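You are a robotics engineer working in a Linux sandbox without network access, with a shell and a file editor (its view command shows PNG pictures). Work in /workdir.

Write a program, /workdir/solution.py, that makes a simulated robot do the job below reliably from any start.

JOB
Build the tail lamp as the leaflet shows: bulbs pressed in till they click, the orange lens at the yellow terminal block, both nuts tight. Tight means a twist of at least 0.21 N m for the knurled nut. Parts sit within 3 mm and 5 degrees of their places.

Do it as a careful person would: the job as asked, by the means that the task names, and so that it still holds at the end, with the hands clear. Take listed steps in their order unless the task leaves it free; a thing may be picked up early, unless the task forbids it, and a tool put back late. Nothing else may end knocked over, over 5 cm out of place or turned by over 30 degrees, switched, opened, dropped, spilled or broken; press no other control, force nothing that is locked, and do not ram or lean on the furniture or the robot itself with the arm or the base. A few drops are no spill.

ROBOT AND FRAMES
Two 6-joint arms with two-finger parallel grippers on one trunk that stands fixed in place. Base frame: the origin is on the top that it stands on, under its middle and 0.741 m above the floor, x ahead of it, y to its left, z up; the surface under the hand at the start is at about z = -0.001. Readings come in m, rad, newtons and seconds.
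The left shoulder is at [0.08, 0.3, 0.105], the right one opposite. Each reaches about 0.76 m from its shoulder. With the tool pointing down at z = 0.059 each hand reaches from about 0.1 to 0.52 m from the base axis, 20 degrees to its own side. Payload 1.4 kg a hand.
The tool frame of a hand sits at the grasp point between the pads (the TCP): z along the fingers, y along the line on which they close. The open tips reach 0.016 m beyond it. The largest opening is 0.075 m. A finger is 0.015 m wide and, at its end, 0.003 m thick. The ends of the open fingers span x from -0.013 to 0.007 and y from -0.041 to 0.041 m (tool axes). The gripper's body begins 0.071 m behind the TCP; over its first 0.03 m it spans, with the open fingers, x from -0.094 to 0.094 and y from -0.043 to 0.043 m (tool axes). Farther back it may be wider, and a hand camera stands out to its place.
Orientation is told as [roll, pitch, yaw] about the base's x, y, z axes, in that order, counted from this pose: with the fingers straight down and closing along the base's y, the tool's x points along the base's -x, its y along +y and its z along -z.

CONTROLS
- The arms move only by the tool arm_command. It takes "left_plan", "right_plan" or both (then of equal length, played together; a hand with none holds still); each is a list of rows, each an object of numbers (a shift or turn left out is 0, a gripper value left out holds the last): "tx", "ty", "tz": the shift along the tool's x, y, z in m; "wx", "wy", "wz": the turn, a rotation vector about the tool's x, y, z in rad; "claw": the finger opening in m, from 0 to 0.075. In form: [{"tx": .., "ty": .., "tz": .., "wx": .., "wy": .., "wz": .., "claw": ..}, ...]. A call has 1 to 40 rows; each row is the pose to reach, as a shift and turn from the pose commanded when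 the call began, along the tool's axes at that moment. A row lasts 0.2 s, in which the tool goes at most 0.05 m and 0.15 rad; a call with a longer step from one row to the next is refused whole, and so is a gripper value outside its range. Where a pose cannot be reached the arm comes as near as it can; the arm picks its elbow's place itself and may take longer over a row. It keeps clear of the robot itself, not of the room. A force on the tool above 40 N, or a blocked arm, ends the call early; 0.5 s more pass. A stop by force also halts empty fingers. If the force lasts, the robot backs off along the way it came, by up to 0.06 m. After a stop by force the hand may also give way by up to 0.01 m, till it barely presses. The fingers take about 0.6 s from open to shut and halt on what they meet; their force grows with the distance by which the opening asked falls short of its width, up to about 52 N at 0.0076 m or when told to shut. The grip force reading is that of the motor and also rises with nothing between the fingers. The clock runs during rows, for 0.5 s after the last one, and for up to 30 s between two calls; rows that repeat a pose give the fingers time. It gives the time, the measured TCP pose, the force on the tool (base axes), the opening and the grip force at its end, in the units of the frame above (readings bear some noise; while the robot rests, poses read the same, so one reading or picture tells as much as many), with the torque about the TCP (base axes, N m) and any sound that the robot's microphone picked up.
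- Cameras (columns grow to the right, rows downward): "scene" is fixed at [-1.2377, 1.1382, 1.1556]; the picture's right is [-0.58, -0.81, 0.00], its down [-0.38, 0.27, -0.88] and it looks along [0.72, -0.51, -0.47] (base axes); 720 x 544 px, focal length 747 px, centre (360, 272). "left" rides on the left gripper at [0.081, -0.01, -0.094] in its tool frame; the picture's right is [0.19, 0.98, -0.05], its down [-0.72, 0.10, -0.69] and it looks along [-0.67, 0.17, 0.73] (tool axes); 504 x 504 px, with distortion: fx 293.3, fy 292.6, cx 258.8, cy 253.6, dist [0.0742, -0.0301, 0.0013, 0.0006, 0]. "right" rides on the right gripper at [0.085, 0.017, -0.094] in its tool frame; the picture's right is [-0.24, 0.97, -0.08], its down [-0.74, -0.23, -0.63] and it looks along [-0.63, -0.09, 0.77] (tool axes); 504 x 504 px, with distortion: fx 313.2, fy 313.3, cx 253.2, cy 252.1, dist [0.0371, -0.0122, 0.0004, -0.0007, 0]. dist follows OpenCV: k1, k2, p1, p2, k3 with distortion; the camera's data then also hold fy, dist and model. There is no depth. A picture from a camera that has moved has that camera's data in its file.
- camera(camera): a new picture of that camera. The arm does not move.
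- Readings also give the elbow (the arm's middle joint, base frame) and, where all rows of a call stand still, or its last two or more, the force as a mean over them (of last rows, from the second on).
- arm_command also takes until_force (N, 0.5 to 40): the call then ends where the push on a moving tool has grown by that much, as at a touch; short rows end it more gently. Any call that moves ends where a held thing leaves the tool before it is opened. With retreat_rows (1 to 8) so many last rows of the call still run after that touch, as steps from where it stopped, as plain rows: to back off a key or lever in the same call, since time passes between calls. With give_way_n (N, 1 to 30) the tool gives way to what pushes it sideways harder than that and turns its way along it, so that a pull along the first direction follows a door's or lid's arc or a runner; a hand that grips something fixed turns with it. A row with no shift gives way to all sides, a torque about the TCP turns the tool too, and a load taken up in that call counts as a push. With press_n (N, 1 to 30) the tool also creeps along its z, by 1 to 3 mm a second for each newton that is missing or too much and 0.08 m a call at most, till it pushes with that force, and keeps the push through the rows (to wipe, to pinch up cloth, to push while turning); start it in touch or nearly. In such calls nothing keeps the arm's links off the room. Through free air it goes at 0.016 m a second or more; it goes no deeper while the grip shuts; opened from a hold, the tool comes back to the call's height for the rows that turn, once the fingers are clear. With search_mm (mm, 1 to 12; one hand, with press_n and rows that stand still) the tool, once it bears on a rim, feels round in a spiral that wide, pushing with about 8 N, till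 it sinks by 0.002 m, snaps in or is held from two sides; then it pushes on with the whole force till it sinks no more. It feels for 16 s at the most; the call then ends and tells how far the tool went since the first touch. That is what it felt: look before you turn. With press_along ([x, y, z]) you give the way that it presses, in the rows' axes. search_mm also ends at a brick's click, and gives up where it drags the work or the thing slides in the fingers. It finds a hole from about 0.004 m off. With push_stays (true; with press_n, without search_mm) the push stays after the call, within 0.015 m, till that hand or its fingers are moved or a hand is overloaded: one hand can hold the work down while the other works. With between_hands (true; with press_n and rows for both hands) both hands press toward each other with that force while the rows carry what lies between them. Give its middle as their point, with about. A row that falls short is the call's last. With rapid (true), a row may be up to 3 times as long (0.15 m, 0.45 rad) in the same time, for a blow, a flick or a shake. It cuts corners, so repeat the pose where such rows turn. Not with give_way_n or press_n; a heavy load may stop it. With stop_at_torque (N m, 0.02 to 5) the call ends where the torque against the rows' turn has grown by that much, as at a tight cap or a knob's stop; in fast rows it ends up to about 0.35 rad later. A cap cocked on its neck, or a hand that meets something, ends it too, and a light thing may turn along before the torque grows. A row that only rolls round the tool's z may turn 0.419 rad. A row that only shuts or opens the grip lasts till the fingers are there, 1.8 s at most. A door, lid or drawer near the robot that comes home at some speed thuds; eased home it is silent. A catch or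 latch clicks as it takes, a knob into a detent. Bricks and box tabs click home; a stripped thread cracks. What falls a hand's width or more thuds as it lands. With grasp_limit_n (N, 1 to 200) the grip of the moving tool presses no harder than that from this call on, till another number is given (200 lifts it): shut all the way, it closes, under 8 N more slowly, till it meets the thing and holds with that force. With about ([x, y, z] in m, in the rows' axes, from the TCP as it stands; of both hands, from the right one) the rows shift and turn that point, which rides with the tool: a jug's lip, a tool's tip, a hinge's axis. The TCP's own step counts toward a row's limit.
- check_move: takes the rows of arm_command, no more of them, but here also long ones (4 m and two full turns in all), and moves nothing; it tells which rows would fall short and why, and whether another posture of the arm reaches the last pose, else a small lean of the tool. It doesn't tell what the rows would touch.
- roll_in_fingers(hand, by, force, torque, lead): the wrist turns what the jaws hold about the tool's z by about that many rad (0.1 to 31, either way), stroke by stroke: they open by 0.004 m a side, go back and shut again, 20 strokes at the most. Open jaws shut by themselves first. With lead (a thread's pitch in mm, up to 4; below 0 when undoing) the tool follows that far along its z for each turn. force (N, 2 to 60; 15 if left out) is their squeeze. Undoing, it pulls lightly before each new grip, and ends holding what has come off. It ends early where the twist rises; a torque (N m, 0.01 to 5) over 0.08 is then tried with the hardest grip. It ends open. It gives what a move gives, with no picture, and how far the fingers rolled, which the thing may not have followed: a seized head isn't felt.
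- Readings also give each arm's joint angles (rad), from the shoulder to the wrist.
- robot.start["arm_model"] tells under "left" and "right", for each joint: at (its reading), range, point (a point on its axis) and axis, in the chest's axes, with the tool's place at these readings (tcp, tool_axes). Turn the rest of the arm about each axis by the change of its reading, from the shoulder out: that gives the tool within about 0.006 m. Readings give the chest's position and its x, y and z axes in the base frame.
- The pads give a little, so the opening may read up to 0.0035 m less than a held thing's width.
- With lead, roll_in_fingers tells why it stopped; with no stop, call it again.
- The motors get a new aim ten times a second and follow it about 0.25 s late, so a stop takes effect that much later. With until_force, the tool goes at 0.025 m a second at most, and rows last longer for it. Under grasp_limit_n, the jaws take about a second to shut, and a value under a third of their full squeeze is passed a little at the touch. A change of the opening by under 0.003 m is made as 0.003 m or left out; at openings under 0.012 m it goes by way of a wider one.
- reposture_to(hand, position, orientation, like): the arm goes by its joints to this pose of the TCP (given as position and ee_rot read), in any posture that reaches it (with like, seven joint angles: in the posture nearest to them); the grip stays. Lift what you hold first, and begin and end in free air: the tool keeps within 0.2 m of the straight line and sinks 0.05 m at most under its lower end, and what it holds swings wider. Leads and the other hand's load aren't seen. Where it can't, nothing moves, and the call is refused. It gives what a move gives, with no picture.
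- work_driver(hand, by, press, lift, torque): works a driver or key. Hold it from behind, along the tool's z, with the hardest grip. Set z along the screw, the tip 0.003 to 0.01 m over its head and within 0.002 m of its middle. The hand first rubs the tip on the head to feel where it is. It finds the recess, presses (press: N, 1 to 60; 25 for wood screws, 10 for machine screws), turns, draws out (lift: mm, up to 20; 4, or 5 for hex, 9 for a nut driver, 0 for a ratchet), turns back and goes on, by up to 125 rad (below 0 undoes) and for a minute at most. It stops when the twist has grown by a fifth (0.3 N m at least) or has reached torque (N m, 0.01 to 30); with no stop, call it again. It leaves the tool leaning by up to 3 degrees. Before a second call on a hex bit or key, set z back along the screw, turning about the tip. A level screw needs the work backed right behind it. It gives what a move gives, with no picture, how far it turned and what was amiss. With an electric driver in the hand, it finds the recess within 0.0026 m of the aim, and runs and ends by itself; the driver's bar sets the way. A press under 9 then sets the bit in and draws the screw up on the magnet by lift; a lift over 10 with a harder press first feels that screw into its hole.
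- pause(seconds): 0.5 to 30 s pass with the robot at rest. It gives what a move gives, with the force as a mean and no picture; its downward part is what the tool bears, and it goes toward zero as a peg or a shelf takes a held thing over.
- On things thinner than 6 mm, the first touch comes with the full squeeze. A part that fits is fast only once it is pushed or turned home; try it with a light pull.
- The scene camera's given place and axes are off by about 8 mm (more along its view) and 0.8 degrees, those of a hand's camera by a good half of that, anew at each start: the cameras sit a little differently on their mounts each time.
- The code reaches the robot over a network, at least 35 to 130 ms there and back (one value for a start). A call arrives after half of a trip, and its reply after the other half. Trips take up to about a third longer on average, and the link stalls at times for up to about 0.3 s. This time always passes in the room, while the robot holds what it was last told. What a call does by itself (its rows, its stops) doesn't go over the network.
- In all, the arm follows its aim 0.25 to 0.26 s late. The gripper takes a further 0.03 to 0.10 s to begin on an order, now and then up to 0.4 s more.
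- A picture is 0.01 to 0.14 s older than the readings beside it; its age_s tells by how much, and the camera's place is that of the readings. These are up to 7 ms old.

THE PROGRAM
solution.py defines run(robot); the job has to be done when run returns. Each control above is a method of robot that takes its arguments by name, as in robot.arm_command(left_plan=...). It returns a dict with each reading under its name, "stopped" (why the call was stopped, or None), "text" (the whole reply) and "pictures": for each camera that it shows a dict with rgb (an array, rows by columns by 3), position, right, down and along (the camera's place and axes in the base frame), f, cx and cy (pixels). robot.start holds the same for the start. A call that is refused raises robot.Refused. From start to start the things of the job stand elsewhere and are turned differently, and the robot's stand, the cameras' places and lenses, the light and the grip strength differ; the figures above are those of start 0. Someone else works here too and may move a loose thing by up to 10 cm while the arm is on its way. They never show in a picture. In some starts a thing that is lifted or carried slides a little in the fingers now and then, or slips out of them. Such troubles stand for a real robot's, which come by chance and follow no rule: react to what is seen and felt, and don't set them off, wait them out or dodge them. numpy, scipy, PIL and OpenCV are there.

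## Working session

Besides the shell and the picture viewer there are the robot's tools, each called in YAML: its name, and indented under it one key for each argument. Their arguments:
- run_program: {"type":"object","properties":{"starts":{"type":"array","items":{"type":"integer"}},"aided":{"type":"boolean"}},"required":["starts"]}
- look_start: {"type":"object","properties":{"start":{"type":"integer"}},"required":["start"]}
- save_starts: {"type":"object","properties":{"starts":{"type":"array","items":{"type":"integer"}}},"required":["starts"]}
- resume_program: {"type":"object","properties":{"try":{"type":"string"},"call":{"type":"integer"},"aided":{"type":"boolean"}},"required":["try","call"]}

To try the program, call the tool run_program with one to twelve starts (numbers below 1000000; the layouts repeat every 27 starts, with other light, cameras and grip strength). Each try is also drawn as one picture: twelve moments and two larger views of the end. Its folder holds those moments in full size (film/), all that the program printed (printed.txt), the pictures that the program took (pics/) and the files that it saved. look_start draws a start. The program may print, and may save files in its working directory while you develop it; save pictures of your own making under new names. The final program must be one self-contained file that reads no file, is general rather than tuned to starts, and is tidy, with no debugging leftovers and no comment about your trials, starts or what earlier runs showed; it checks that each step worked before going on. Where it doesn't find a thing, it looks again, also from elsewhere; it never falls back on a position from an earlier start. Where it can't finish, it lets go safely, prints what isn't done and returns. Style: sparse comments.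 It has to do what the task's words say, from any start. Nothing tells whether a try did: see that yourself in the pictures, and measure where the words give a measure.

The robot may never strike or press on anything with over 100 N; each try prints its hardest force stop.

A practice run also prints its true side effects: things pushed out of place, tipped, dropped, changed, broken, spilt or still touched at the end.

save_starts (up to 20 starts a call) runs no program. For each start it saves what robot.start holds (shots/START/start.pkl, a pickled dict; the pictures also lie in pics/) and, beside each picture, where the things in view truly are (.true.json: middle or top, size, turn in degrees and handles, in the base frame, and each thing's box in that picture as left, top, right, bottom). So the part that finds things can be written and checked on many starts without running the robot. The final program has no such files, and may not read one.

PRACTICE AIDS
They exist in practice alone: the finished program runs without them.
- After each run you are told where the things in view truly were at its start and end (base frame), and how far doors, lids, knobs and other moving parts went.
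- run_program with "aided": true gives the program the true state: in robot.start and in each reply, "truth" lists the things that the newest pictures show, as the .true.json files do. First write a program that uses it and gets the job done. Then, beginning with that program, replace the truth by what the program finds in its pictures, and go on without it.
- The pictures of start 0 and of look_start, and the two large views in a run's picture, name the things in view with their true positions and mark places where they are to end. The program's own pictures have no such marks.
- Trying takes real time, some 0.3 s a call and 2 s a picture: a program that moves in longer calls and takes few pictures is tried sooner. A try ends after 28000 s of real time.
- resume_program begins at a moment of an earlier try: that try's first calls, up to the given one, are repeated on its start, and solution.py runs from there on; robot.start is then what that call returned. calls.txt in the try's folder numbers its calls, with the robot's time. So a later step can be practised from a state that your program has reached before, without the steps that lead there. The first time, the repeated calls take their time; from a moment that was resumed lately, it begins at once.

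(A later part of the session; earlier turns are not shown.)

```bash
cd /workdir; cat src/e_cell.py
```

```text
# ---------------------------------------------------------------- the two arms among the things

def bearing(azimuth, tilt):
    return np.array([np.cos(azimuth) * np.sin(tilt), np.sin(azimuth) * np.sin(tilt), np.cos(tilt)])


class Cell:
    """Where things are, and how to move and look without touching them."""
    BLIND_FLOOR = 0.09

    def __init__(self, robot):
        self.robot = robot
        self.left, self.right = self.arms = Arm(robot, 'left'), Arm(robot, 'right')
        self.k = MM
        self.things = []
        self.housing = self.board = self.leaflet = None
        self.floor = self.BLIND_FLOOR
        self.racks, self.last_seen, self.failed_grips = {}, {}, []

    def other(self, arm):
        return self.right if arm is self.left else self.left

    @property
    def table(self):
        return self.board.at(-BOARD * Z)[2]

    def ground(self, P):
        """The height of the table, the board or the lamp's plates under each of the points."""
        heights = np.full(len(P), self.table)
        for thing in [self.board] + self.stack:
            slab = thing.shape[thing is self.board]
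            over = (np.abs(thing.local(P)[:, :2]) < slab.half).all(1)
            heights[over] = thing.at(slab.z[1] * Z)[2]
        return heights

    def add(self, kind, T, name=None):
        self.things.append(Thing(kind, T, self.k, name))
        return self.things[-1]

    def forget(self, thing):
        if thing in self.things:
            self.last_seen[thing.name] = thing.T
            self.things.remove(thing)

    def loaded_balls(self, arm, q, gap):
        centres, radii = arm.balls(q, gap)
        if arm.held is None:
            return centres, radii
        load = LOAD_BALLS[arm.held.kind] * self.k
        held = put(arm.grip, load[:, :3])
        sway = 0.1 * norm(held - PAD, axis=1)
        return np.concatenate([centres, put(arm.tool_at(q), held)], -2), np.r_[radii, load[:, 3] + sway]

    def clearance(self, arm, q, gap, ignore=(), floor=None, loaded=True):
        """The least room round the arm for each of the postures q; room round the robot itself counts less."""
        centres, radii = self.loaded_balls(arm, q, gap) if loaded else arm.balls(q, gap)
        room = (centres[..., 2] - radii)[:, radii < 0.04].min(1) - (self.floor if floor is None else floor)
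        for thing in self.things:
            if thing is not arm.held and thing not in ignore:
                near = norm(centres - thing.pivot, axis=-1) < thing.reach + 0.07
                gaps = np.full(near.shape, 0.07)
                gaps[near] = thing.distance(centres[near])
                room = np.minimum(room, (gaps - radii).min(1))
        upper = put(arm.links(q)[1], arm.points[1:3])
        hand = radii < 0.04
        own = to_segment(centres[:, hand], upper[:, :1], upper[:, 1:]) - 0.046
        foot = to_segment(centres[:, hand], arm.base, arm.base + 0.1 * Z) - 0.065
        mast = to_segment(centres, 0 * Z, Z) - 0.065
        room = np.min([room, (np.minimum(own, foot) - radii[hand]).min(1), (mast - radii).min(1)], 0)
        theirs, their_radii = self.other(arm).claimed()
        pick = lambda r: (r > 0.005) | (np.arange(len(r)) % 3 == 0)
        mine, its = pick(radii), pick(their_radii)
        apart = norm(centres[:, mine, None] - theirs[its], axis=-1) - radii[mine, None] - their_radii[its]
        return np.minimum(room, apart.min((1, 2)) - 0.02)

    def route(self, arm, goal, gap):
        """A clear way in joint space, over raised waypoints if need be."""
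        floor = min(self.floor, arm.tool[2, 3] - 0.03, arm.tool_at(goal)[2, 3] - 0.03)
        ends = self.clearance(arm, np.array([arm.q, goal]), gap, floor=floor)

        def raised(q, by):
            return arm.feasible(arm.joints_for(shifted(arm.tool_at(q), by * Z)), 0.03)

        def detours():
            yield []
            for up, down in ((0.02, 0), (0, 0.02), (0.04, 0), (0, 0.04), (0.04, 0.02), (0.05, 0.05), (0.08, 0.08),
                             (0.13, 0.13)):
                yield [raised(arm.q, up), raised(goal, down)]
            for _ in range(60):
                middle = (arm.q + goal) / 2 + RNG.normal(size=6) * 0.35
                yield [raised(arm.q, RNG.uniform(0, 0.06)), raised(middle, 0.05), raised(goal, RNG.uniform(0, 0.06))]

        best, refusals = (-0.008, None), 0
        for via in detours():
            stops = [arm.q] + via + [goal]
            way = np.vstack([np.linspace(a, b, int(np.abs(b - a).max() / 0.04) + 2) for a, b in zip(stops, stops[1:])])
            gone = np.r_[0, np.cumsum(np.abs(np.diff(way, axis=0)).max(1))]
            wanted = np.minimum(0.014, np.minimum(ends[0] + 0.05 * gone, ends[1] + 0.05 * (gone[-1] - gone)) - 0.002)
            spare = (self.clearance(arm, way, gap, floor=floor) - wanted).min()
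            if spare > best[0]:
                if arm.allows(way[1:]):
                    best = (spare, way)
                else:
                    refusals += 1
            if best[0] >= 0 or refusals > 3:
                break
        return best[1]

    def travel(self, arm, goals, gap=None):
        """Goes to the first of the postures that a clear way leads to, and returns its index."""
        arm.trim = np.eye(4)
        for index, goal in enumerate(np.reshape(goals, (-1, 6))[:6]):
            way = self.route(arm, goal, max(arm.gap, gap or 0))
            if way is not None:
                arm.bias = arm.burden(goal)
                if not arm.follow(way, 0.12 if arm.held else 0.17, claw=gap):
                    raise Setback(f'the {arm.side} arm was stopped on its way')
                return index
        raise Setback(f'the {arm.side} arm has no clear way')

    def park(self, arm):
        side = np.sign(arm.base[1])
        headings = side * np.array([0.9, 0.6, 1.2]) if arm is self.left else np.array([0.2, 0, -0.3])
        R = about(Z, headings)
        goals = arm.joints_for(pose(arm.base + R @ [0.25, 0, 0.13], R @ FINGERS_DOWN))
        if np.abs(goals - arm.q).max(1).min() > 0.1:
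            self.travel(arm, goals)

    def blank_view(self, arm, picture):
        view = View(picture)
        view.arm, view.q, view.gap = arm, arm.q + arm.play, arm.gap
        view.T = arm.tool @ arm.mount
        for hull in hand_hulls(arm.gap):
            view.blank(put(arm.tool, hull), arm.mask_margin)
        return view

    def photo(self, arm):
        for each in self.arms:
            each.rest()
        picture = self.robot.camera(camera=arm.side)['pictures'][arm.side]
        view, other = self.blank_view(arm, picture), self.other(arm)
        for hull in hand_hulls(other.gap):
            view.blank(put(other.tool, hull), 4)
        for centre, r in zip(*other.balls(other.q, other.gap)):
            if r > 0.011:
                view.blank(centre + r * circle(0 * Z, 1)[1] @ swing(Z, centre - view.eye).T, 1)
        return view

    def vantages(self, arm, points, toward, distance, loose=0.3, ignore=()):
        """Postures from which the camera sees the points from about that side and distance, the best first."""
        points = np.reshape(points, (-1, 3))
        target, n = points.mean(0), 7000
        sides = unit(unit(toward) + RNG.normal(size=(n, 3)) * RNG.uniform(0.05, 0.9, (n, 1)))
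        stretch, off = RNG.normal(size=n) * 0.2, RNG.normal(size=(n, 3)) * [0.2, 0.15, 0]
        rays = unit([0, -0.36, 1] + off)
        cameras = pose(target + sides * distance * np.exp(stretch)[:, None],
                       turn(sides * RNG.uniform(-np.pi, np.pi, (n, 1))) @ swing(rays, -sides))
        q = arm.joints_for(cameras @ inv(arm.mount))
        cost = (between(sides, toward) / loose) ** 2 + (stretch / 0.2) ** 2 + (norm(off, axis=1) / 0.3) ** 2
        cost += 0.3 * ((q - arm.q) ** 2).sum(1)
        keep = np.flatnonzero(arm.leeway(q) > 0.08)
        frame = self.blank_view(arm, self.robot.start['pictures'][arm.side])
        roomy = cv2.erode(frame.free, np.ones((21, 21), np.uint8))
        cost[keep] += 12 * (1 - roomy[frame.cells(frame.lens(put(inv(cameras[keep]), points)))].mean(1))
        keep, chosen = keep[np.argsort(cost[keep])], []
        for first in range(0, len(keep), 60):
            batch = keep[first:first + 60]
            chosen += list(batch[self.clearance(arm, q[batch], arm.gap) > 0.014])
            if len(chosen) > 40:
                break
        blockers = [thing for thing in self.things if thing not in ignore]
        centres, radii = self.other(arm).claimed()
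        for i in chosen[:60]:
            frame.T = cameras[i]
            past_arm = (to_segment(centres, frame.eye, points[:, None]) > radii).all(1)
            cost[i] += 8 * (1 - (past_arm & unhidden(frame, points, blockers)).mean())
        found = q[sorted(chosen[:60], key=lambda i: cost[i])]
        if len(found) < 4 and distance < 0.36:
            aside = bearing(RNG.uniform(0, 2 * np.pi), 1.2) + unit(toward)
            return np.vstack([found, self.vantages(arm, points, aside, 1.15 * distance, loose, ignore)])
        return found

    def look(self, arm, points, toward=Z, distance=0.2, **options):
        self.travel(arm, self.vantages(arm, points, toward, distance, **options))
        return self.photo(arm)

    def camera_doubt(self, view, joints=np.eye(6) * 0.002 ** 2):
        J = view.arm.jacobian(view.q, view.eye)
        return J @ joints @ J.T + spread(0.3 * MM, 0.3 * MM, 0.001, 0.001)

    @property
    def lamp(self):
        return [thing for thing in self.things if self.housing in (thing, thing.carrier)]

    @property
    def stack(self):
        return [part for part in self.lamp if part.kind in ('housing', *PLATES)]

    def anchor(self, views, loose={}):
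        """Fits the cameras, the lamp and the loose things, which are given with their doubts, to the pictures."""
        doubts = {view: self.camera_doubt(view) * (0.02 if view.arm.placed else 1) for view in views}
        for part in self.lamp:
            part.relative, doubts[part] = part.seat, spread(0.3 * MM, 0.1 * MM, 0.001, 0.002)
        fit([self.board, *self.lamp, *loose], views, self.things, {**doubts, **loose}, (4, 3, 2, 1.5))
        share, count = joint_support(self.lamp, views, self.things)
        if share < 0.42 and count > 120 and self.find_lamp(views, max(share + 0.2, 0.5)):
            fit([self.board, *self.lamp, *loose], views, self.things, {**doubts, **loose}, (4, 3, 2, 1.5))
        for view in views:
            arm = view.arm
            arm.trim, arm.placed = view.T @ inv(arm.tool @ arm.mount) @ arm.trim, True

    def find_lamp(self, views, enough):
        """Looks for the lamp round about its place, and tells whether it has been shifted."""
        housing, top, results = self.housing, self.stack[-1], []
        below, places = inv(top.T) @ housing.T, top.at(grid(*[range(-110, 111, 5)] * 2, (0,)))
        turns = about(Z, np.radians(range(-45, 46, 3))) @ top.T[:3, :3]
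        for T in best_of(scan(top, places, turns, views, [], 4, tile=0.15), 6):
            housing.T = T @ below
            fit(self.lamp, views, self.things, {housing: spread(0.005, 0, 0, 0.04)}, (7, 5, 3, 2))
            share, count = joint_support(self.lamp, views, self.things)
            if share > enough and count > 100:
                results.append((share, housing.T))
        housing.T = housing.seat = best_of(results + [(0, housing.seat)], 1)[0]
        return bool(results)

    def register(self, view, landmarks, doubt):
        """Finds the camera's pose from the landmarks in its picture."""
        start, results = view.T, []
        for M in [np.eye(4)] + likely_motions(landmarks, [view], landmarks, doubt, view.eye):
            view.T = inv(M) @ start
            fit(landmarks, [view], self.things, {view: 4 * doubt})
            share, count = joint_support(landmarks, [view], self.things)
            results.append(((share - 0.25) * count, view.T))
        view.T = best_of(results, 1)[0]


class Calibration:
    """Finds the housing and its board and, from views of them, the errors of the joints and camera mounts."""
    OFFSETS = [0.003, 0.012, 0.012, 0.04, 0.035, 0.045]
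    STAND = [0.01, 0.005, 0.003, 0.006, 0.018, 0.015]
    MOUNT = np.diag([0.003, 0.003, 0.006, 0.007, 0.007, 0.007]) ** 2

    def __init__(self, cell):
        self.cell, self.views, self.sightings = cell, [], []
        self.mounts = {}
        for arm in cell.arms:
            R = np.kron(np.eye(2), arm.mount[:3, :3])
            self.mounts[arm] = (arm.mount, R @ self.MOUNT @ R.T)
        self.x = np.zeros(41)

    def run(self):
        cell = self.cell
        self.find_housing()
        for arm in cell.arms:
            home = np.arctan2(*(arm.base - cell.housing.pivot)[1::-1])
            cell.park(cell.other(arm))
            for azimuth, tilt, distance, x, y in self.tour(arm):
                spots = cell.housing.pivot + [x, y, 0] + np.outer([-0.09, 0, 0.09], cell.housing.T[:3, 0])
                self.sight(cell.look(arm, spots, bearing(home + azimuth, tilt), distance))
            arm.mask_margin = 2
            if cell.board is None:
                self.find_board()
            self.refine()
        for arm in cell.arms:
            if sum(view.arm is arm for view, *_ in self.sightings) < 5:
                raise Setback(f'the {arm.side} arm could not be calibrated')

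    def tour(self, arm):
        if arm is self.cell.left:
            return [(0, 0.4, 0.25, 0, 0), (1.3, 0.5, 0.25, 0, 0), (-1.3, 0.4, 0.27, 0, 0.03), (0.5, 0.8, 0.2, 0.04, 0),
                    (0.6, 0.4, 0.3, 0.08, 0.14), (-1.5, 0.8, 0.2, 0, 0), (1.8, 0.8, 0.22, 0, 0.05),
                    (0, 0, 0.18, 0, -0.03), (2.0, 0.4, 0.27, 0.06, 0.15), (-0.7, 0.5, 0.28, 0.05, 0.12)]
        return [(0, 0.5, 0.27, 0, 0), (0.8, 0.7, 0.26, 0, 0), (-0.8, 0.7, 0.26, 0.02, 0), (0, 1.0, 0.3, 0.03, 0),
                (0, 0.3, 0.2, 0, -0.06), (0.6, 1.0, 0.22, 0, -0.03), (-0.7, 1.0, 0.22, 0.02, -0.03),
                (0.1, 0.75, 0.36, 0.04, -0.03), (-1.4, 0.4, 0.24, 0.03, -0.05), (1.4, 0.4, 0.24, 0.03, -0.05)]

    def find_housing(self):
        cell = self.cell
        housing = Thing('housing', np.eye(4), MM)
        for x, y in ((0.26, 0.17), (0.3, 0.3), (0.28, 0.05), (0.38, 0.17), (0.25, 0.42), (0.2, 0.15)):
            view = cell.look(cell.left, grid((x - 0.05, x + 0.05), (y - 0.15, y, y + 0.15), (0.02,)), Z, 0.3)
            places = grid(x + np.arange(-0.12, 0.12, 0.005), y + np.arange(-0.14, 0.14, 0.005), (0.003,))
            guesses = scan(housing, places, about(Z, np.radians(range(-130, -49, 4))), [view], [], 4, tile=0.3)
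            doubt, starts = spread(0.008, 0.018, 0.04, 0.03), []
            for housing.T in best_of(guesses, 8):
                starts += [M @ housing.T for M in likely_motions([housing], [view], [], doubt, housing.pivot, count=2)]
            if best_fit(housing, starts, [view], [], doubt) > 0.6 and support(housing, [view], [])[1] > 120:
                cell.housing = housing
                cell.things.append(housing)
                self.origin = pose(housing.T[:3, 3], about(Z, np.arctan2(housing.T[1, 0], housing.T[0, 0])))
                cell.leaflet = cell.add('leaflet', self.origin @ pose([0.05, 0.235, -0.01], about(X, LEAFLET_LEAN)))
                self.views.append(view)
                self.record(view)
                return self.solve()
        raise Setback('the housing was not found')

    def find_board(self):
        cell = self.cell
        views = [view for view, *_ in self.sightings]
        board, mat, guesses = Thing('board', cell.housing.T, cell.k), SHAPES['board'][0], []
        places = cell.housing.at(grid(np.arange(-130, -10, 4), np.arange(0, 120, 4), (0,)))
        for yaw in np.radians(np.arange(-9, 10, 3)):
            poses, scores = pose(places, about(Z, yaw) @ cell.housing.T[:3, :3]), 0
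            inner, outer = (put(poses, (mat.P + d * mat.N)[::3] * cell.k) for d in (-6, 6))
            for view in views:
                a, b = (greenness(view.image[view.cells(view.project(P))]) for P in (inner, outer))
                scores = scores + (np.clip(a - b, -0.2, 0.2) * view.sees(outer) * view.sees(inner)).sum(1)
            guesses.append((scores.max(), poses[scores.argmax()]))
        board.T = max(guesses, key=lambda guess: guess[0])[1]
        for view in self.views:
            view.T = view.arm.tool_at(view.q) @ view.arm.mount
        doubts = {board: spread(0.005, 0, 0, 0.03), **dict.fromkeys(self.views, spread(0.003, 0.003, 0.012, 0.012))}
        fit([cell.housing, board], self.views, cell.things, doubts, (9, 7, 5, 3, 2))
        if support(board, views, cell.things)[0] < 0.4:
            raise Setback('the board was not found')
        cell.board = board
        cell.things.append(board)

    @property
    def landmarks(self):
        return [thing for thing in (self.cell.housing, self.cell.board) if thing]

    def sight(self, view):
        self.views.append(view)
        q = view.q + view.arm.sag(view.q)
        poses = np.array([self.seen_from_housing(x, view.arm, q) for x in self.x + 1e-5 * np.eye(len(self.x))])
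        poses[:, :3, 3] *= self.cell.k
        J = twist_of(self.cell.housing.T @ poses @ inv(view.T), view.eye).T / 1e-5
        doubt = 2 * J @ self.covariance @ J.T + 4 * self.cell.camera_doubt(view)
        self.cell.register(view, self.landmarks, doubt)
        self.record(view)
        self.solve()

    def record(self, view):
        cell = self.cell
        share, count = support(cell.housing, [view], cell.things)
        if share < 0.55 or count < (30 if cell.board else 80):
            return
        left = fit(self.landmarks, [view], cell.things, {view: spread(0.02, 0.02, 0.1, 0.1)}, (2, 1.5))[view]
        relative = inv(cell.housing.T) @ view.T
        relative[:3, 3] /= cell.k
        doubt = left + cell.camera_doubt(view, np.eye(6) * 0.0012 ** 2)
        self.sightings.append((view, view.q + view.arm.sag(view.q), relative, inv(np.linalg.cholesky(doubt))))

    def unpack(self, x):
        housing = twist(np.r_[x[:3], 0, 0, x[3]], self.origin[:3, 3]) @ self.origin
        return housing, MM * (1 + x[4]), dict(zip(self.cell.arms, x[5:].reshape(2, 3, 6)))

    def chain(self, arm, errors):
        mount = self.mounts[arm][0]
        return twist(errors[0], arm.base), errors[1], twist(errors[2], mount[:3, 3]) @ mount

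    def seen_from_housing(self, x, arm, q):
        housing, k, errors = self.unpack(x)
        stand, offset, mount = self.chain(arm, errors[arm])
        relative = inv(housing) @ stand @ arm.forward(q + offset) @ mount
        relative[:3, 3] /= k
        return relative

    def misfit(self, x):
        housing, k, errors = self.unpack(x)
        terms = [x[:4] / 0.1, [(housing[2, 3] - 0.004) / 0.015, x[4] / 0.05]]
        for arm, error in errors.items():
            stand, offset, mount = self.chain(arm, error)
            terms += [error[0] / self.STAND, error[1] / self.OFFSETS,
                      np.linalg.solve(np.linalg.cholesky(self.mounts[arm][1]), error[2])]
            own = [sighting[1:] for sighting in self.sightings if sighting[0].arm is arm]
            if own:
                q, relative, white = map(np.array, zip(*own))
                relative[:, :3, 3] *= k
                seen, expected = housing @ relative, stand @ arm.forward(q + offset) @ mount
                miss = np.einsum('nij,nj->ni', white, np.c_[(seen - expected)[:, :3, 3], turn_of(seen @ inv(expected))])
                terms.append((miss / (1 + (miss ** 2).sum(1, keepdims=True) / 25) ** 0.35).ravel())
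        return np.concatenate(terms)

    def solve(self):
        cell = self.cell
        result = least_squares(self.misfit, self.x, x_scale=0.01, max_nfev=25, ftol=1e-4)
        self.x, self.covariance = result.x, inv(result.jac.T @ result.jac)
        housing, k, errors = self.unpack(self.x)
        if cell.board:
            relative = inv(cell.housing.T) @ cell.board.T
            cell.board.T, cell.board.k = housing @ pose(relative[:3, 3] * k / cell.k, relative[:3, :3]), k
        cell.housing.T, cell.housing.k, cell.k = housing, k, k
        for arm in cell.arms:
            arm.stand, arm.offset, arm.mount = self.chain(arm, errors[arm])

    def refine(self):
        cell = self.cell
        for _ in range(2):
            for view in self.views:
                view.T = view.arm.tool_at(view.q) @ view.arm.mount
            doubts = {view: spread(0.005, 0.005, 0.02, 0.02) for view in self.views}
            fit(self.landmarks, self.views, cell.things, {cell.board: spread(0.003, 0, 0, 0.01), **doubts})
            self.sightings = []
            for view in self.views:
                self.record(view)
            self.solve()
```

```bash
cd /workdir; cat src/f_survey.py src/g_hands.py
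```

```text
# ---------------------------------------------------------------- finding the parts

def patches(z):
    return grid((-95, -84, -28, 28, 84, 95), (-19, 19), (z,))


MARKS = {**{f'{tint} lens': [(tint, ring(11, 27))] for tint in ('orange', 'red', 'white')},
         'nut': [('brass', ring(8, 16.3))], 'bulb': [('white', ring(8.5, 34))],
         'reflector': [], 'gasket': [('cork', patches(6.2))], 'bezel': [('black', patches(5))]}
LENSES = ('orange lens', 'red lens', 'white lens')
SMALL_PARTS = {**dict.fromkeys(LENSES, 1), 'bulb': 3, 'nut': 2}


def roughness(bulb, views, scene):
    """How much fine detail the pictures show where the bulb's plain glass should be."""
    disc, detail = np.vstack([ring(r, 0, 2 * r) for r in (2, 4, 6, 8)]) * bulb.k, [0]
    for view in (view for view in views if between(bulb.axis, view.eye - bulb.pivot) < 1.75):
        P = bulb.pivot + disc @ swing(Z, view.eye - bulb.pivot).T
        grey = view.colours(view.project(P)[:, None] + np.vstack([0 * Z, ring(1.5, 0, 4)])[:, :2]).mean(-1)
        grey = grey[view.sees(P) & unhidden(view, P, [other for other in scene if other is not bulb])]
        detail += list(np.abs(grey[:, 0] - grey[:, 1:].mean(1)) / np.sqrt(grey[:, 0] + 8))
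    return np.mean(detail)


def credit(thing, views, scene):
    """From 0 to 1, how well outline and colours bear the thing out."""
    P, good = agreement(thing, views, scene)
    share, count = good.sum() / (len(good) + 4), len(good)
    if thing.kind in PLATES:
        x, y, _ = thing.local(P).T
        features = [good[(np.digitize(x, (-90, -28, 28, 90)) == i) & (np.abs(y) < 27)] for i in range(5)]
        shares = [feature.mean() for feature in features if len(feature) > 7]
        share = (share + min(shares)) / 2 + 0.05 if len(shares) > 2 else 0
    if thing.kind == 'bulb':
        share *= np.clip(1.3 - 1.6 * roughness(thing, views, scene), 0, 1)
    for tint, P in MARKS[thing.name]:
        shares, counts = tint_share(tint, thing.at(P), views, scene + [thing])
        share *= min(1, (shares @ counts + 1) / (counts.sum() + 1) / 0.6)
    return share * min(1, count / 25)


class Survey:
    def __init__(self, cell):
        self.cell = cell

    def run(self, views):
        cell = self.cell
        self.find_block(views)
        self.find_leaflet([view for view in views if view.arm is cell.right])
        cell.add('holders', cell.board.T)
        self.find_plates(PLATES, cell.board.at([505, 10, 10]))
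        cell.park(cell.right)
        views = [view for view in views if view.arm is cell.left]
        views += [self.glance(cell.left, cell.board.at([x, y, 10]))
                  for x, y in ((130, 80), (-30, 110), (-160, 110), (-190, -40))]
        for name, count in SMALL_PARTS.items():
            self.search(name, self.places(cell.board.at([0, 30, 0]), (0.2, 0.28)), views, count)
        cell.floor = cell.board.T[2, 3] + 0.04
        for name in MARKS:
            with suppress(Setback):
                self.gather(name, [])

    def find_plates(self, names, middle):
        cell, missing = self.cell, list(names)
        for azimuth, x, y in ((3.1, 0, 0), (-1.5, 0.04, 0), (1.5, -0.04, 0), (0, 0.08, 0.05), (3.1, 0, -0.08),
                              (-1.5, 0, 0.1), (3.1, 0.12, 0), (1.5, -0.08, 0)):
            view = self.glance(cell.right, middle + [x, y, 0], bearing(azimuth, 0.3), 0.3, 0.12)
            missing = [name for name in missing if not self.search(name, self.places(middle, (0.18, 0.12)), [view])]
            if not missing:
                break

    def glance(self, arm, point, toward=Z, distance=0.23, size=0.06):
        cell = self.cell
        view = cell.look(arm, point + ring(size, 0, 6), toward, distance, loose=0.45)
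        cell.anchor([view])
        return view

    def find_block(self, views):
        """Turns the housing's frame so that the terminal block is at its negative end."""
        housing, spots = self.cell.housing, BLOCK + grid((-10, 0, 10), (-4, 2), (0,))
        here, there = (tint_share('brass', housing.at(spots * [s, s, 1]), views, [housing])[0].mean() for s in (1, -1))
        if abs(here - there) < 0.2:
            raise Setback('the yellow terminal block was not found')
        if there > here:
            housing.T = housing.T @ pose(R=about(Z, np.pi))
        housing.seat = housing.T
        self.cell.add('block', housing.T).ride(housing).seat = np.eye(4)

    def find_leaflet(self, views):
        cell = self.cell
        leaflet, others = Thing('leaflet', np.eye(4), MM), [cell.housing]
        places = cell.board.at(grid(np.arange(0, 400, 4), np.arange(135, 300, 4), (2 - BOARD,)))
        turns = about(Z, np.radians(range(-6, 7, 2))) @ cell.board.T[:3, :3] @ about(X, LEAFLET_LEAN)
        guesses = scan(leaflet, places, turns, views, others, 2.5, tile=0.2)
        if best_fit(leaflet, best_of(guesses, 4), views, others, spread(0.004, 0.002, 0.01, 0.02)) > 0.35:
            cell.leaflet.T = leaflet.T

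    def places(self, middle, half, step=0.003):
        P = middle + grid(*(np.arange(-h, h, step) for h in half), (0,))
        P[:, 2] = self.cell.ground(P)
        return P

    def proposals(self, name, places, views):
        cell, kind = self.cell, name.split()[-1]
        probe = Thing('glass' if kind == 'bulb' else kind, np.eye(4), cell.k)
        tint, mark = ('white', 0 * Z) if kind == 'bulb' else (MARKS[name][0][0], MARKS[name][0][1][0] * cell.k)
        if kind == 'bulb':
            places = np.vstack([places + z * cell.k * Z for z in (GLASS_R, 18, GLASS)])
        for other in cell.things:
            places = places[other.distance(places + probe.pivot) > 0.003]
        shares, counts = tint_share(tint, places + mark, views, cell.things)
        places = places[shares >= 0.5]
        if not len(places):
            return []
        scores = sweep(probe, places, views, cell.things, 2.5)
        count, foot = (12, GLASS * cell.k * Z) if kind == 'bulb' else (6, 0 * Z)
        return [pose(places[i] - foot) for i in peaks(places, scores, 0.014, count) if scores[i] > 0.08]

    def plate_proposals(self, name, places, views):
        """One view finds a plate on its rack; two find it wherever it has fallen."""
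        cell = self.cell
        yaws, heights = (range(-90, 90, 3), (-4, 10, 26)) if len(views) > 1 else (range(-24, 25, 3), (10,))
        places = np.unique(np.round(places / 0.006) * [0.006, 0.006, 0], axis=0)
        places = np.vstack([places + cell.board.at(z * Z) * Z for z in heights])
        turns = about(Z, np.radians(yaws)) @ cell.board.T[:3, :3]
        scores, poses = map(np.array, zip(*scan(Thing(name, np.eye(4), cell.k), places, turns, views, [], 4, 0.15)))
        return poses[peaks(put(poses, np.outer([-0.1, 0.1], X))[..., :2].reshape(-1, 4), scores, 0.03, 5)]

    def examine(self, thing, views):
        """Fits a proposed thing to the views, in whichever way it lies."""
        scene, T = self.cell.things, thing.T
        if thing.kind in PLATES:
            if track(thing, views, scene, spread(0.003, 0.004, 0.04, 0.025), draws=600, count=2) < 0.7 and views[1:]:
                track(thing, views, scene, spread(0.004, 0.01, 0.14, 0.025), draws=4000, count=3)
        elif thing.kind == 'bulb':
            glass = Thing('glass', pose(thing.pivot), thing.k)
            if best_fit(glass, [glass.T], views, scene, spread(0.003, 0.004, 0, 0)) < 0.35:
                return 0
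            thing.T = shifted(glass.T, -GLASS * thing.k * Z)
            starts = orient_bulb(thing, self.stable_axes(glass.pivot), views, scene)
            best_fit(thing, starts, views, scene, spread(0.003, 0.004, 0.12, 0.12))
        elif 0.25 < best_fit(thing, [T], views, scene, spread(0.003, 0.004, 0.04, 0)) < 0.72:
            places = T[:3, 3] + grid(*[np.arange(-12, 13, 1.5)] * 2, np.arange(-6, 7, 2)) * MM
            leaning = scan(thing, places, turn(ring(0.24, 0)), views, [], 1.5, tile=1)
            best_fit(thing, [thing.T] + best_of(leaning, 2), views, scene, spread(0.003, 0.004, 0.1, 0))
        return credit(thing, views, scene) * len(views) / (len(views) + 0.3)

    def stable_axes(self, glass):
        """The axes that a bulb with its glass there can have: it stands upright unless the glass rests on something."""
        cell = self.cell
        room = min(glass[2] - cell.table, *(thing.distance(glass) for thing in cell.things))
        in_socket = norm(cell.housing.local(glass) - grid(SOCKETS, (0,), (43,)), axis=1).min() < 6
        if in_socket or room > (GLASS_R + 3.5) * cell.k:
            return [Z]
        axes = unit(np.vstack([ring(1, z, 20) for z in (0.7, 0.18, -0.18)]))
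        ends = glass - GLASS * cell.k * axes
        return axes[ends[:, 2] > np.minimum(cell.ground(ends) + 0.002, glass[2])]

    def is_known(self, thing):
        return any(other.kind == thing.kind and other.distance(thing.pivot) < 0.006 for other in self.cell.things)

    def search(self, name, places, views, wanted=1, guesses=()):
        """Adds up to so many things of that name that the views show at the places."""
        cell, found, taken = self.cell, [], []
        for T in [*guesses, *(self.plate_proposals if name in PLATES else self.proposals)(name, places, views)]:
            thing = Thing(name.split()[-1], T, cell.k, name)
            near = sorted((v for v in views if v.sees(T[:3, 3])), key=lambda v: norm(v.eye - T[:3, 3]))[:6]
            if near:
                merit = self.examine(thing, near)
                expected = any(norm((thing.T - guess)[:3, 3]) < 0.004 for guess in guesses)
                found.append((merit + 0.06 * expected, thing))
        for merit, thing in sorted(found, key=lambda entry: -entry[0]):
            if len(taken) < wanted and merit > 0.55 and not self.is_known(thing):
                taken.append(thing)
                cell.things.append(thing)
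                cell.racks.setdefault(name, thing.T)
        return taken

    def gather(self, name, guesses):
        """All parts of that name; those whose place is not known are looked for."""
        known = [thing for thing in self.cell.things if thing.name == name]
        return known + [self.hunt(name, guesses) for _ in range(len(known), SMALL_PARTS.get(name, 1))]

    def hunt(self, name, guesses):
        """Looks for a missing part, first where it was seen last, then all over the table."""
        cell = self.cell
        guesses = [cell.last_seen.get(name, cell.board.T), *guesses]
        last = guesses[0][:3, 3]
        spots = cell.board.at(grid((-280, -120, 40, 200, 360, 520), (-70, 90), (0,)))
        for spot in [np.r_[last[:2], spots[0, 2]], *sorted(spots, key=lambda spot: norm(spot - last))]:
            arm = cell.left if spot[1] > -0.03 else cell.right
            cell.park(cell.other(arm))
            azimuth = np.arctan2(*(arm.base - spot)[1::-1]) + RNG.uniform(-0.5, 0.5)
            views = [self.glance(arm, spot, bearing(azimuth + side, 0.4), 0.25) for side in (-1, 1)]
            found = self.search(name, self.places(spot, (0.16, 0.16)), views, 1, guesses)
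            if found:
                return found[0]
        raise Setback(f'the {name} was not found')


# ---------------------------------------------------------------- handling the parts

HOVER = 0.04
ROUGH = (1.2 * MM, 1.2 * MM, 0.04)
WIDTH = {'lens': 41, 'bulb': 22, 'nut': 26, **dict.fromkeys(PLATES, 56)}
SQUEEZE = {'lens': 25, 'bulb': 35, 'nut': 30, **dict.fromkeys(PLATES, 35)}
FINGERTIPS_AT = {'lens': 13, 'nut': 6, **dict.fromkeys(PLATES, -3.5)}


def feet(kind):
    return np.outer(STUDS, X) if kind in PLATES else ring(WIDTH[kind] / 2.5, 0, 4)


def grips(thing, lean):
    """The ways to hold a part leaning by up to so many degrees, as its poses in the tool's frame, and their costs."""
    kind, k = thing.kind, thing.k
    tilt, offset, short = grid(np.radians(np.arange(-lean, lean + 1, 5)),
                               (0, 20, 40, 55, 70, 85) if kind in PLATES else (0,),
                               (0, 2.5) if kind == 'bulb' and lean > 90 else (0,)).T
    overhang = (TIP - PAD[2]) * np.cos(tilt) + np.maximum(0.007 * np.sin(tilt), -0.004 * np.sin(tilt))
    height = GLASS * k if kind == 'bulb' else FINGERTIPS_AT[kind] * k + overhang
    held_at = np.outer(offset * k, -X) + np.outer(height, Z)
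    ways = pose(PAD + np.outer(short * MM, Z), about(Y, tilt) @ FINGERS_DOWN) @ pose(-held_at)
    return ways, (tilt / (0.5 if lean < 40 else 1.5)) ** 2 + (offset / 60) ** 2 + short


class Hands:
    def __init__(self, cell):
        self.cell = cell

    def postures(self, arm, thing, T, ways, lift=HOVER):
        """For each way to hold a part that is at T: the cost of its best turn about its own axis, that pose,
        and the room beside the fingers."""
        cell, gap, flat = self.cell, WIDTH[thing.kind] * thing.k + 0.006, thing.kind in PLATES
        if not flat:
            T = pose(T[:3, 3], swing(Z, T[:3, 2]) @ about(Z, np.arctan2(T[1, 2], T[0, 2])))
        poses = T @ pose(R=about(Z, np.arange(0, 6.28, np.pi if flat else np.pi / 12)))
        tools = shifted(poses @ inv(ways)[:, None], 0.006 * flat * Z).reshape(-1, 4, 4)
        q, above = arm.joints_for(tools), arm.joints_for(shifted(tools, lift * Z))
        leeway = np.minimum(arm.leeway(q), arm.leeway(above))
        clear, room = np.where(leeway > 0.04, 1.0, 0), np.zeros(len(q))
        for posture in (q, above):
            ok = clear > 0
            clear[ok] = np.clip(cell.clearance(arm, posture[ok], gap, [thing], cell.table, False), 0, clear[ok])
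        beneath = cell.stack if cell.housing.local(T[:3, 3])[2] > 10 else []
        room[ok] = cell.clearance(arm, q[ok], gap, [thing, cell.board, *beneath], -1, False)
        cost = (4 * np.exp(-room / 0.004) + 4 * np.exp(-clear / 0.003) + 4 * np.exp(-leeway / 0.15) + 0.1 * q[:, 5] ** 2
                + (between(tools[:, :3, 2], -Z) / 0.5) ** 2 + (tools[:, 2, 1] / 0.2) ** 2)
        cost[clear == 0] = np.inf
        for failed in cell.failed_grips:
            cost += 6 * np.exp(-norm(twist_of(tools @ inv(failed), failed[:3, 3]) / np.repeat([0.03, 0.4], 3), axis=1))
        cost, room = cost.reshape(len(ways), -1), room.reshape(len(ways), -1)
        best = cost.argmin(1)
        return cost.min(1), poses[best], room[np.arange(len(ways)), best]

    def plan(self, arm, thing, T, lean, goals=(), lift=HOVER):
        """The best grip on a part at T that also serves at a goal: cost, the part's pose, the grip, the opening."""
        ways, awkward = grips(thing, lean)
        cost, poses, room = self.postures(arm, thing, T, ways)
        ok = np.isfinite(cost)
        if len(goals) and ok.any():
            cost[ok] += np.min([self.postures(arm, thing, goal, ways[ok], lift)[0] for goal in goals], 0)
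        best = (cost + awkward).argmin()
        gap = WIDTH[thing.kind] * thing.k + np.clip(room[best] + 0.003, 0.005, 0.016)
        return cost[best] + awkward[best], poses[best], ways[best], min(gap, 0.075)

    def approach(self, arm, thing, grip, gap):
        """Takes the open hand over the part, finds it afresh, and returns the hand's pose for the grip."""
        cell = self.cell
        cell.travel(arm, arm.joints_for(shifted(thing.T @ inv(grip), HOVER * Z)), gap)
        doubt = spread(0.0025, 0.003 if thing.kind in PLATES else 0.001, 0.02, 0.03)
        share = track(thing, [cell.photo(arm)], cell.things, doubt, draws=400, count=1)
        tool = thing.T @ inv(grip)
        if share < 0.47:
            cell.failed_grips.append(tool)
            raise Lost(thing, 'is no longer where it was seen')
        return tool

    def grasp(self, arm, thing, plan):
        cell, flat = self.cell, thing.kind in PLATES
        _, thing.T, grip, gap = plan
        tool = self.approach(arm, thing, grip, gap)
        arm.glide(shifted(tool, 0.02 * Z))
        arm.settle(shifted(tool, 0.02 * Z), [PAD], (1.5 * MM, 4 * MM, 0.05), 4)
        arm.glide(shifted(tool, 0.001 * Z), 0.03)
        arm.settle(tool, [PAD], ROUGH, 5)
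        reached = arm.error(tool, [PAD], (0.0045, 0.0035 + 0.003 * flat, 0.1)) < 1
        if reached:
            arm.fingers(0, SQUEEZE[thing.kind])
        if not reached or abs(arm.gap + 0.001 - WIDTH[thing.kind] * thing.k) > 0.004:
            cell.failed_grips.append(tool)
            raise Lost(thing, 'was missed by the fingers' if reached else 'could not be reached as it lies')
        arm.held, arm.grip, arm.clicked = thing, inv(arm.tool) @ thing.T, False
        arm.grip[1, 3] -= put(arm.grip @ inv(grip), PAD)[1]
        arm.bias = arm.bias + arm.burden(arm.q)

    def lift(self, arm):
        start, thing = arm.tool, arm.held
        arm.rise(HOVER / 2, 0.03, free=False)
        if arm.tool[2, 3] < start[2, 3] + 0.013 and abs(arm.force[2]) > 4:
            arm.glide(start, 0.02, free=False)
            self.release(arm)
            if thing.kind in PLATES and self.cell.housing.distance(thing.pivot) > 0.1:
                self.prise(arm, thing)
            raise Lost(thing, 'was stuck where it lay')
        arm.rise(start[2, 3] + HOVER - arm.tool[2, 3])
        if not self.holds(arm):
            raise Setback(f'the {thing.name} has slipped')

    def prise(self, arm, plate):
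        """Frees a plate that is jammed on its rack: grips its end and rocks on the fingertips, like a claw hammer."""
        gap = WIDTH[plate.kind] * plate.k + 0.012
        ways = pose([-0.003, 0, 0.0045], about(Y, np.radians(range(-15, 36, 10))) @ FINGERS_DOWN)
        ways = ways @ pose(np.array([-106, 0, -2.5]) * plate.k)
        ends = plate.T @ pose(R=about(Z, [0, np.pi]))
        plate.T = max(ends, key=lambda T: arm.leeway(arm.joints_for(T @ inv(ways))).min())
        for _ in range(3):
            tool = self.approach(arm, plate, ways[0], gap)
            arm.glide(shifted(tool, 0.02 * Z))
            arm.glide(shifted(tool, -0.005 * Z), 0.02, free=False)
            arm.fingers(0)
            for tool in plate.T @ inv(ways):
                arm.trace(arm.joints_for(shifted(tool, -0.014 * Z))[None], free=False)
            self.let_go(arm, gap)

    def drag(self, arm, plate, by):
        """Pulls a plate along the board with the shut fingertips in its middle hole."""
        cell, peg = self.cell, Thing('nut', pose(plate.pivot), plate.k)
        cost, T, grip, _ = self.plan(arm, peg, shifted(peg.T, 0.01 * Z), 20)
        if np.isfinite(cost):
            tool = shifted(T @ inv(grip), plate.pivot - put(T @ inv(grip), TIP * Z))
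            cell.park(cell.other(arm))
            cell.travel(arm, arm.joints_for(shifted(tool, HOVER * Z)), 0.003)
            arm.glide(shifted(tool, 0.012 * Z))
            depth = min(0.013, plate.pivot[2] - cell.board.T[2, 3] + 0.003)
            for shift in (0 * by, by):
                arm.glide(shifted(tool, shift - depth * Z), 0.02, free=False)
            arm.rise(HOVER)

    def holds(self, arm):
        return arm.held is not None and arm.gap > WIDTH[arm.held.kind] * arm.held.k - 0.008

    def hold_doubt(self, arm):
        lean = 0.06 if arm.held.kind == 'bulb' else 0.02
        A = np.kron(np.eye(2), arm.tool[:3, :3])
        A[:3, 3:] = np.cross(arm.tool[:3, :3].T, arm.held.pivot - put(arm.tool, PAD)).T
        return A @ np.diag([0.0012, 0.0004, 0.0012, lean, 0.06, lean]) ** 2 @ A.T

    def check_hold(self, arm, view):
        """Finds how the part sits in the hand from the hand's own picture."""
        thing, scene, tool = arm.held, self.cell.things, view.T @ inv(arm.mount)
        start = shifted(thing.T, -put(inv(tool), thing.pivot)[1] * tool[:3, 1])
        for widen, enough in ((1, 0.55), (9, 0.55), (1, 0.4)) if self.holds(arm) else ():
            thing.T = start
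            if track(thing, [view], scene, widen * self.hold_doubt(arm), draws=200 * widen, count=2) > enough:
                arm.grip = inv(tool) @ thing.T
                return
        raise Setback(f'the {thing.name} has slipped')

    def observe(self, arm):
        """Finds the lamp, the hand and what it holds from both cameras."""
        cell, thing = self.cell, arm.held
        views = [cell.photo(arm), cell.photo(cell.other(arm))]
        self.check_hold(arm, views[0])
        thing.ride(views[0])
        cell.anchor(views)
        if thing.kind == 'bulb':
            axes = unit(np.vstack([ring(0.2 * i, 1, 6 * i) for i in (1, 2, 3)])) @ thing.T[:3, :3].T
            starts = [thing.T] + orient_bulb(thing, axes, views, cell.things)
            best_fit(thing, starts, views, cell.things, 2 * self.hold_doubt(arm))
        cell.anchor(views, {thing: self.hold_doubt(arm)})
        thing.ride(None)
        arm.grip = inv(arm.tool) @ thing.T
        return views

    def let_go(self, arm, gap):
        arm.bias, arm.held = arm.bias - arm.burden(arm.q), None
        arm.relax()
        arm.fingers(gap)
        arm.rise(0.03)

    def release(self, arm):
        self.let_go(arm, WIDTH[arm.held.kind] * arm.held.k + 0.01)

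    def resting_places(self, thing):
        """Poses in which the part could be set down upright."""
        cell = self.cell
        if thing.kind in PLATES:
            return [cell.racks[thing.kind]]
        spots = cell.board.at(grid(np.arange(-180, 181, 20), np.arange(-100, 101, 20), (0,)))
        room = np.min([t.distance(spots + 0.01 * Z) for t in cell.things if t not in (thing, cell.board)], 0)
        handy = np.minimum(room, 0.06) - 0.15 * np.abs(norm(spots - cell.left.base, axis=1) - 0.3)
        return [pose(spots[i]) for i in peaks(spots, handy, 0.06, 7) if room[i] > thing.reach]

    def lying_places(self, arm, bulb):
        """Poses in which a bulb could be laid down, and what it would cost to stand it up from there."""
        lying = pose(GLASS_R * bulb.k * Z, swing(Z, ring(1, 0.18))) @ pose(-GLASS * bulb.k * Z)
        places = self.resting_places(bulb)
        return [(T, min(self.plan(arm, bulb, T, 60, places)[0], 50)) for place in places[:4] for T in place @ lying]

    def ways_down(self, arm, places):
        options = []
        for T, onward in places:
            cost, poses, _ = self.postures(arm, arm.held, shifted(T, 0.002 * Z), arm.grip[None])
            if np.isfinite(cost[0]):
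                options.append((-cost[0] - onward, shifted(poses[0] @ inv(arm.grip), -0.002 * Z)))
        return best_of(options, 6)

    def set_down(self, arm):
        cell, thing = self.cell, arm.held
        tools = self.ways_down(arm, [(T, 0) for T in self.resting_places(thing)])
        if not tools and thing.kind == 'bulb':
            tools = self.ways_down(arm, self.lying_places(arm, thing))
        while tools:
            tool = tools.pop(cell.travel(arm, arm.joints_for(shifted(np.array(tools), HOVER * Z))))
            arm.glide(shifted(tool, 0.012 * Z))
            arm.glide(shifted(tool, -0.003 * Z), 0.02, free=False)
            if arm.tool[2, 3] < tool[2, 3] + 0.008 or not tools:
                return self.release(arm)
            arm.rise(HOVER)
        raise Setback(f'there is no place to lay the {thing.name} down')
```

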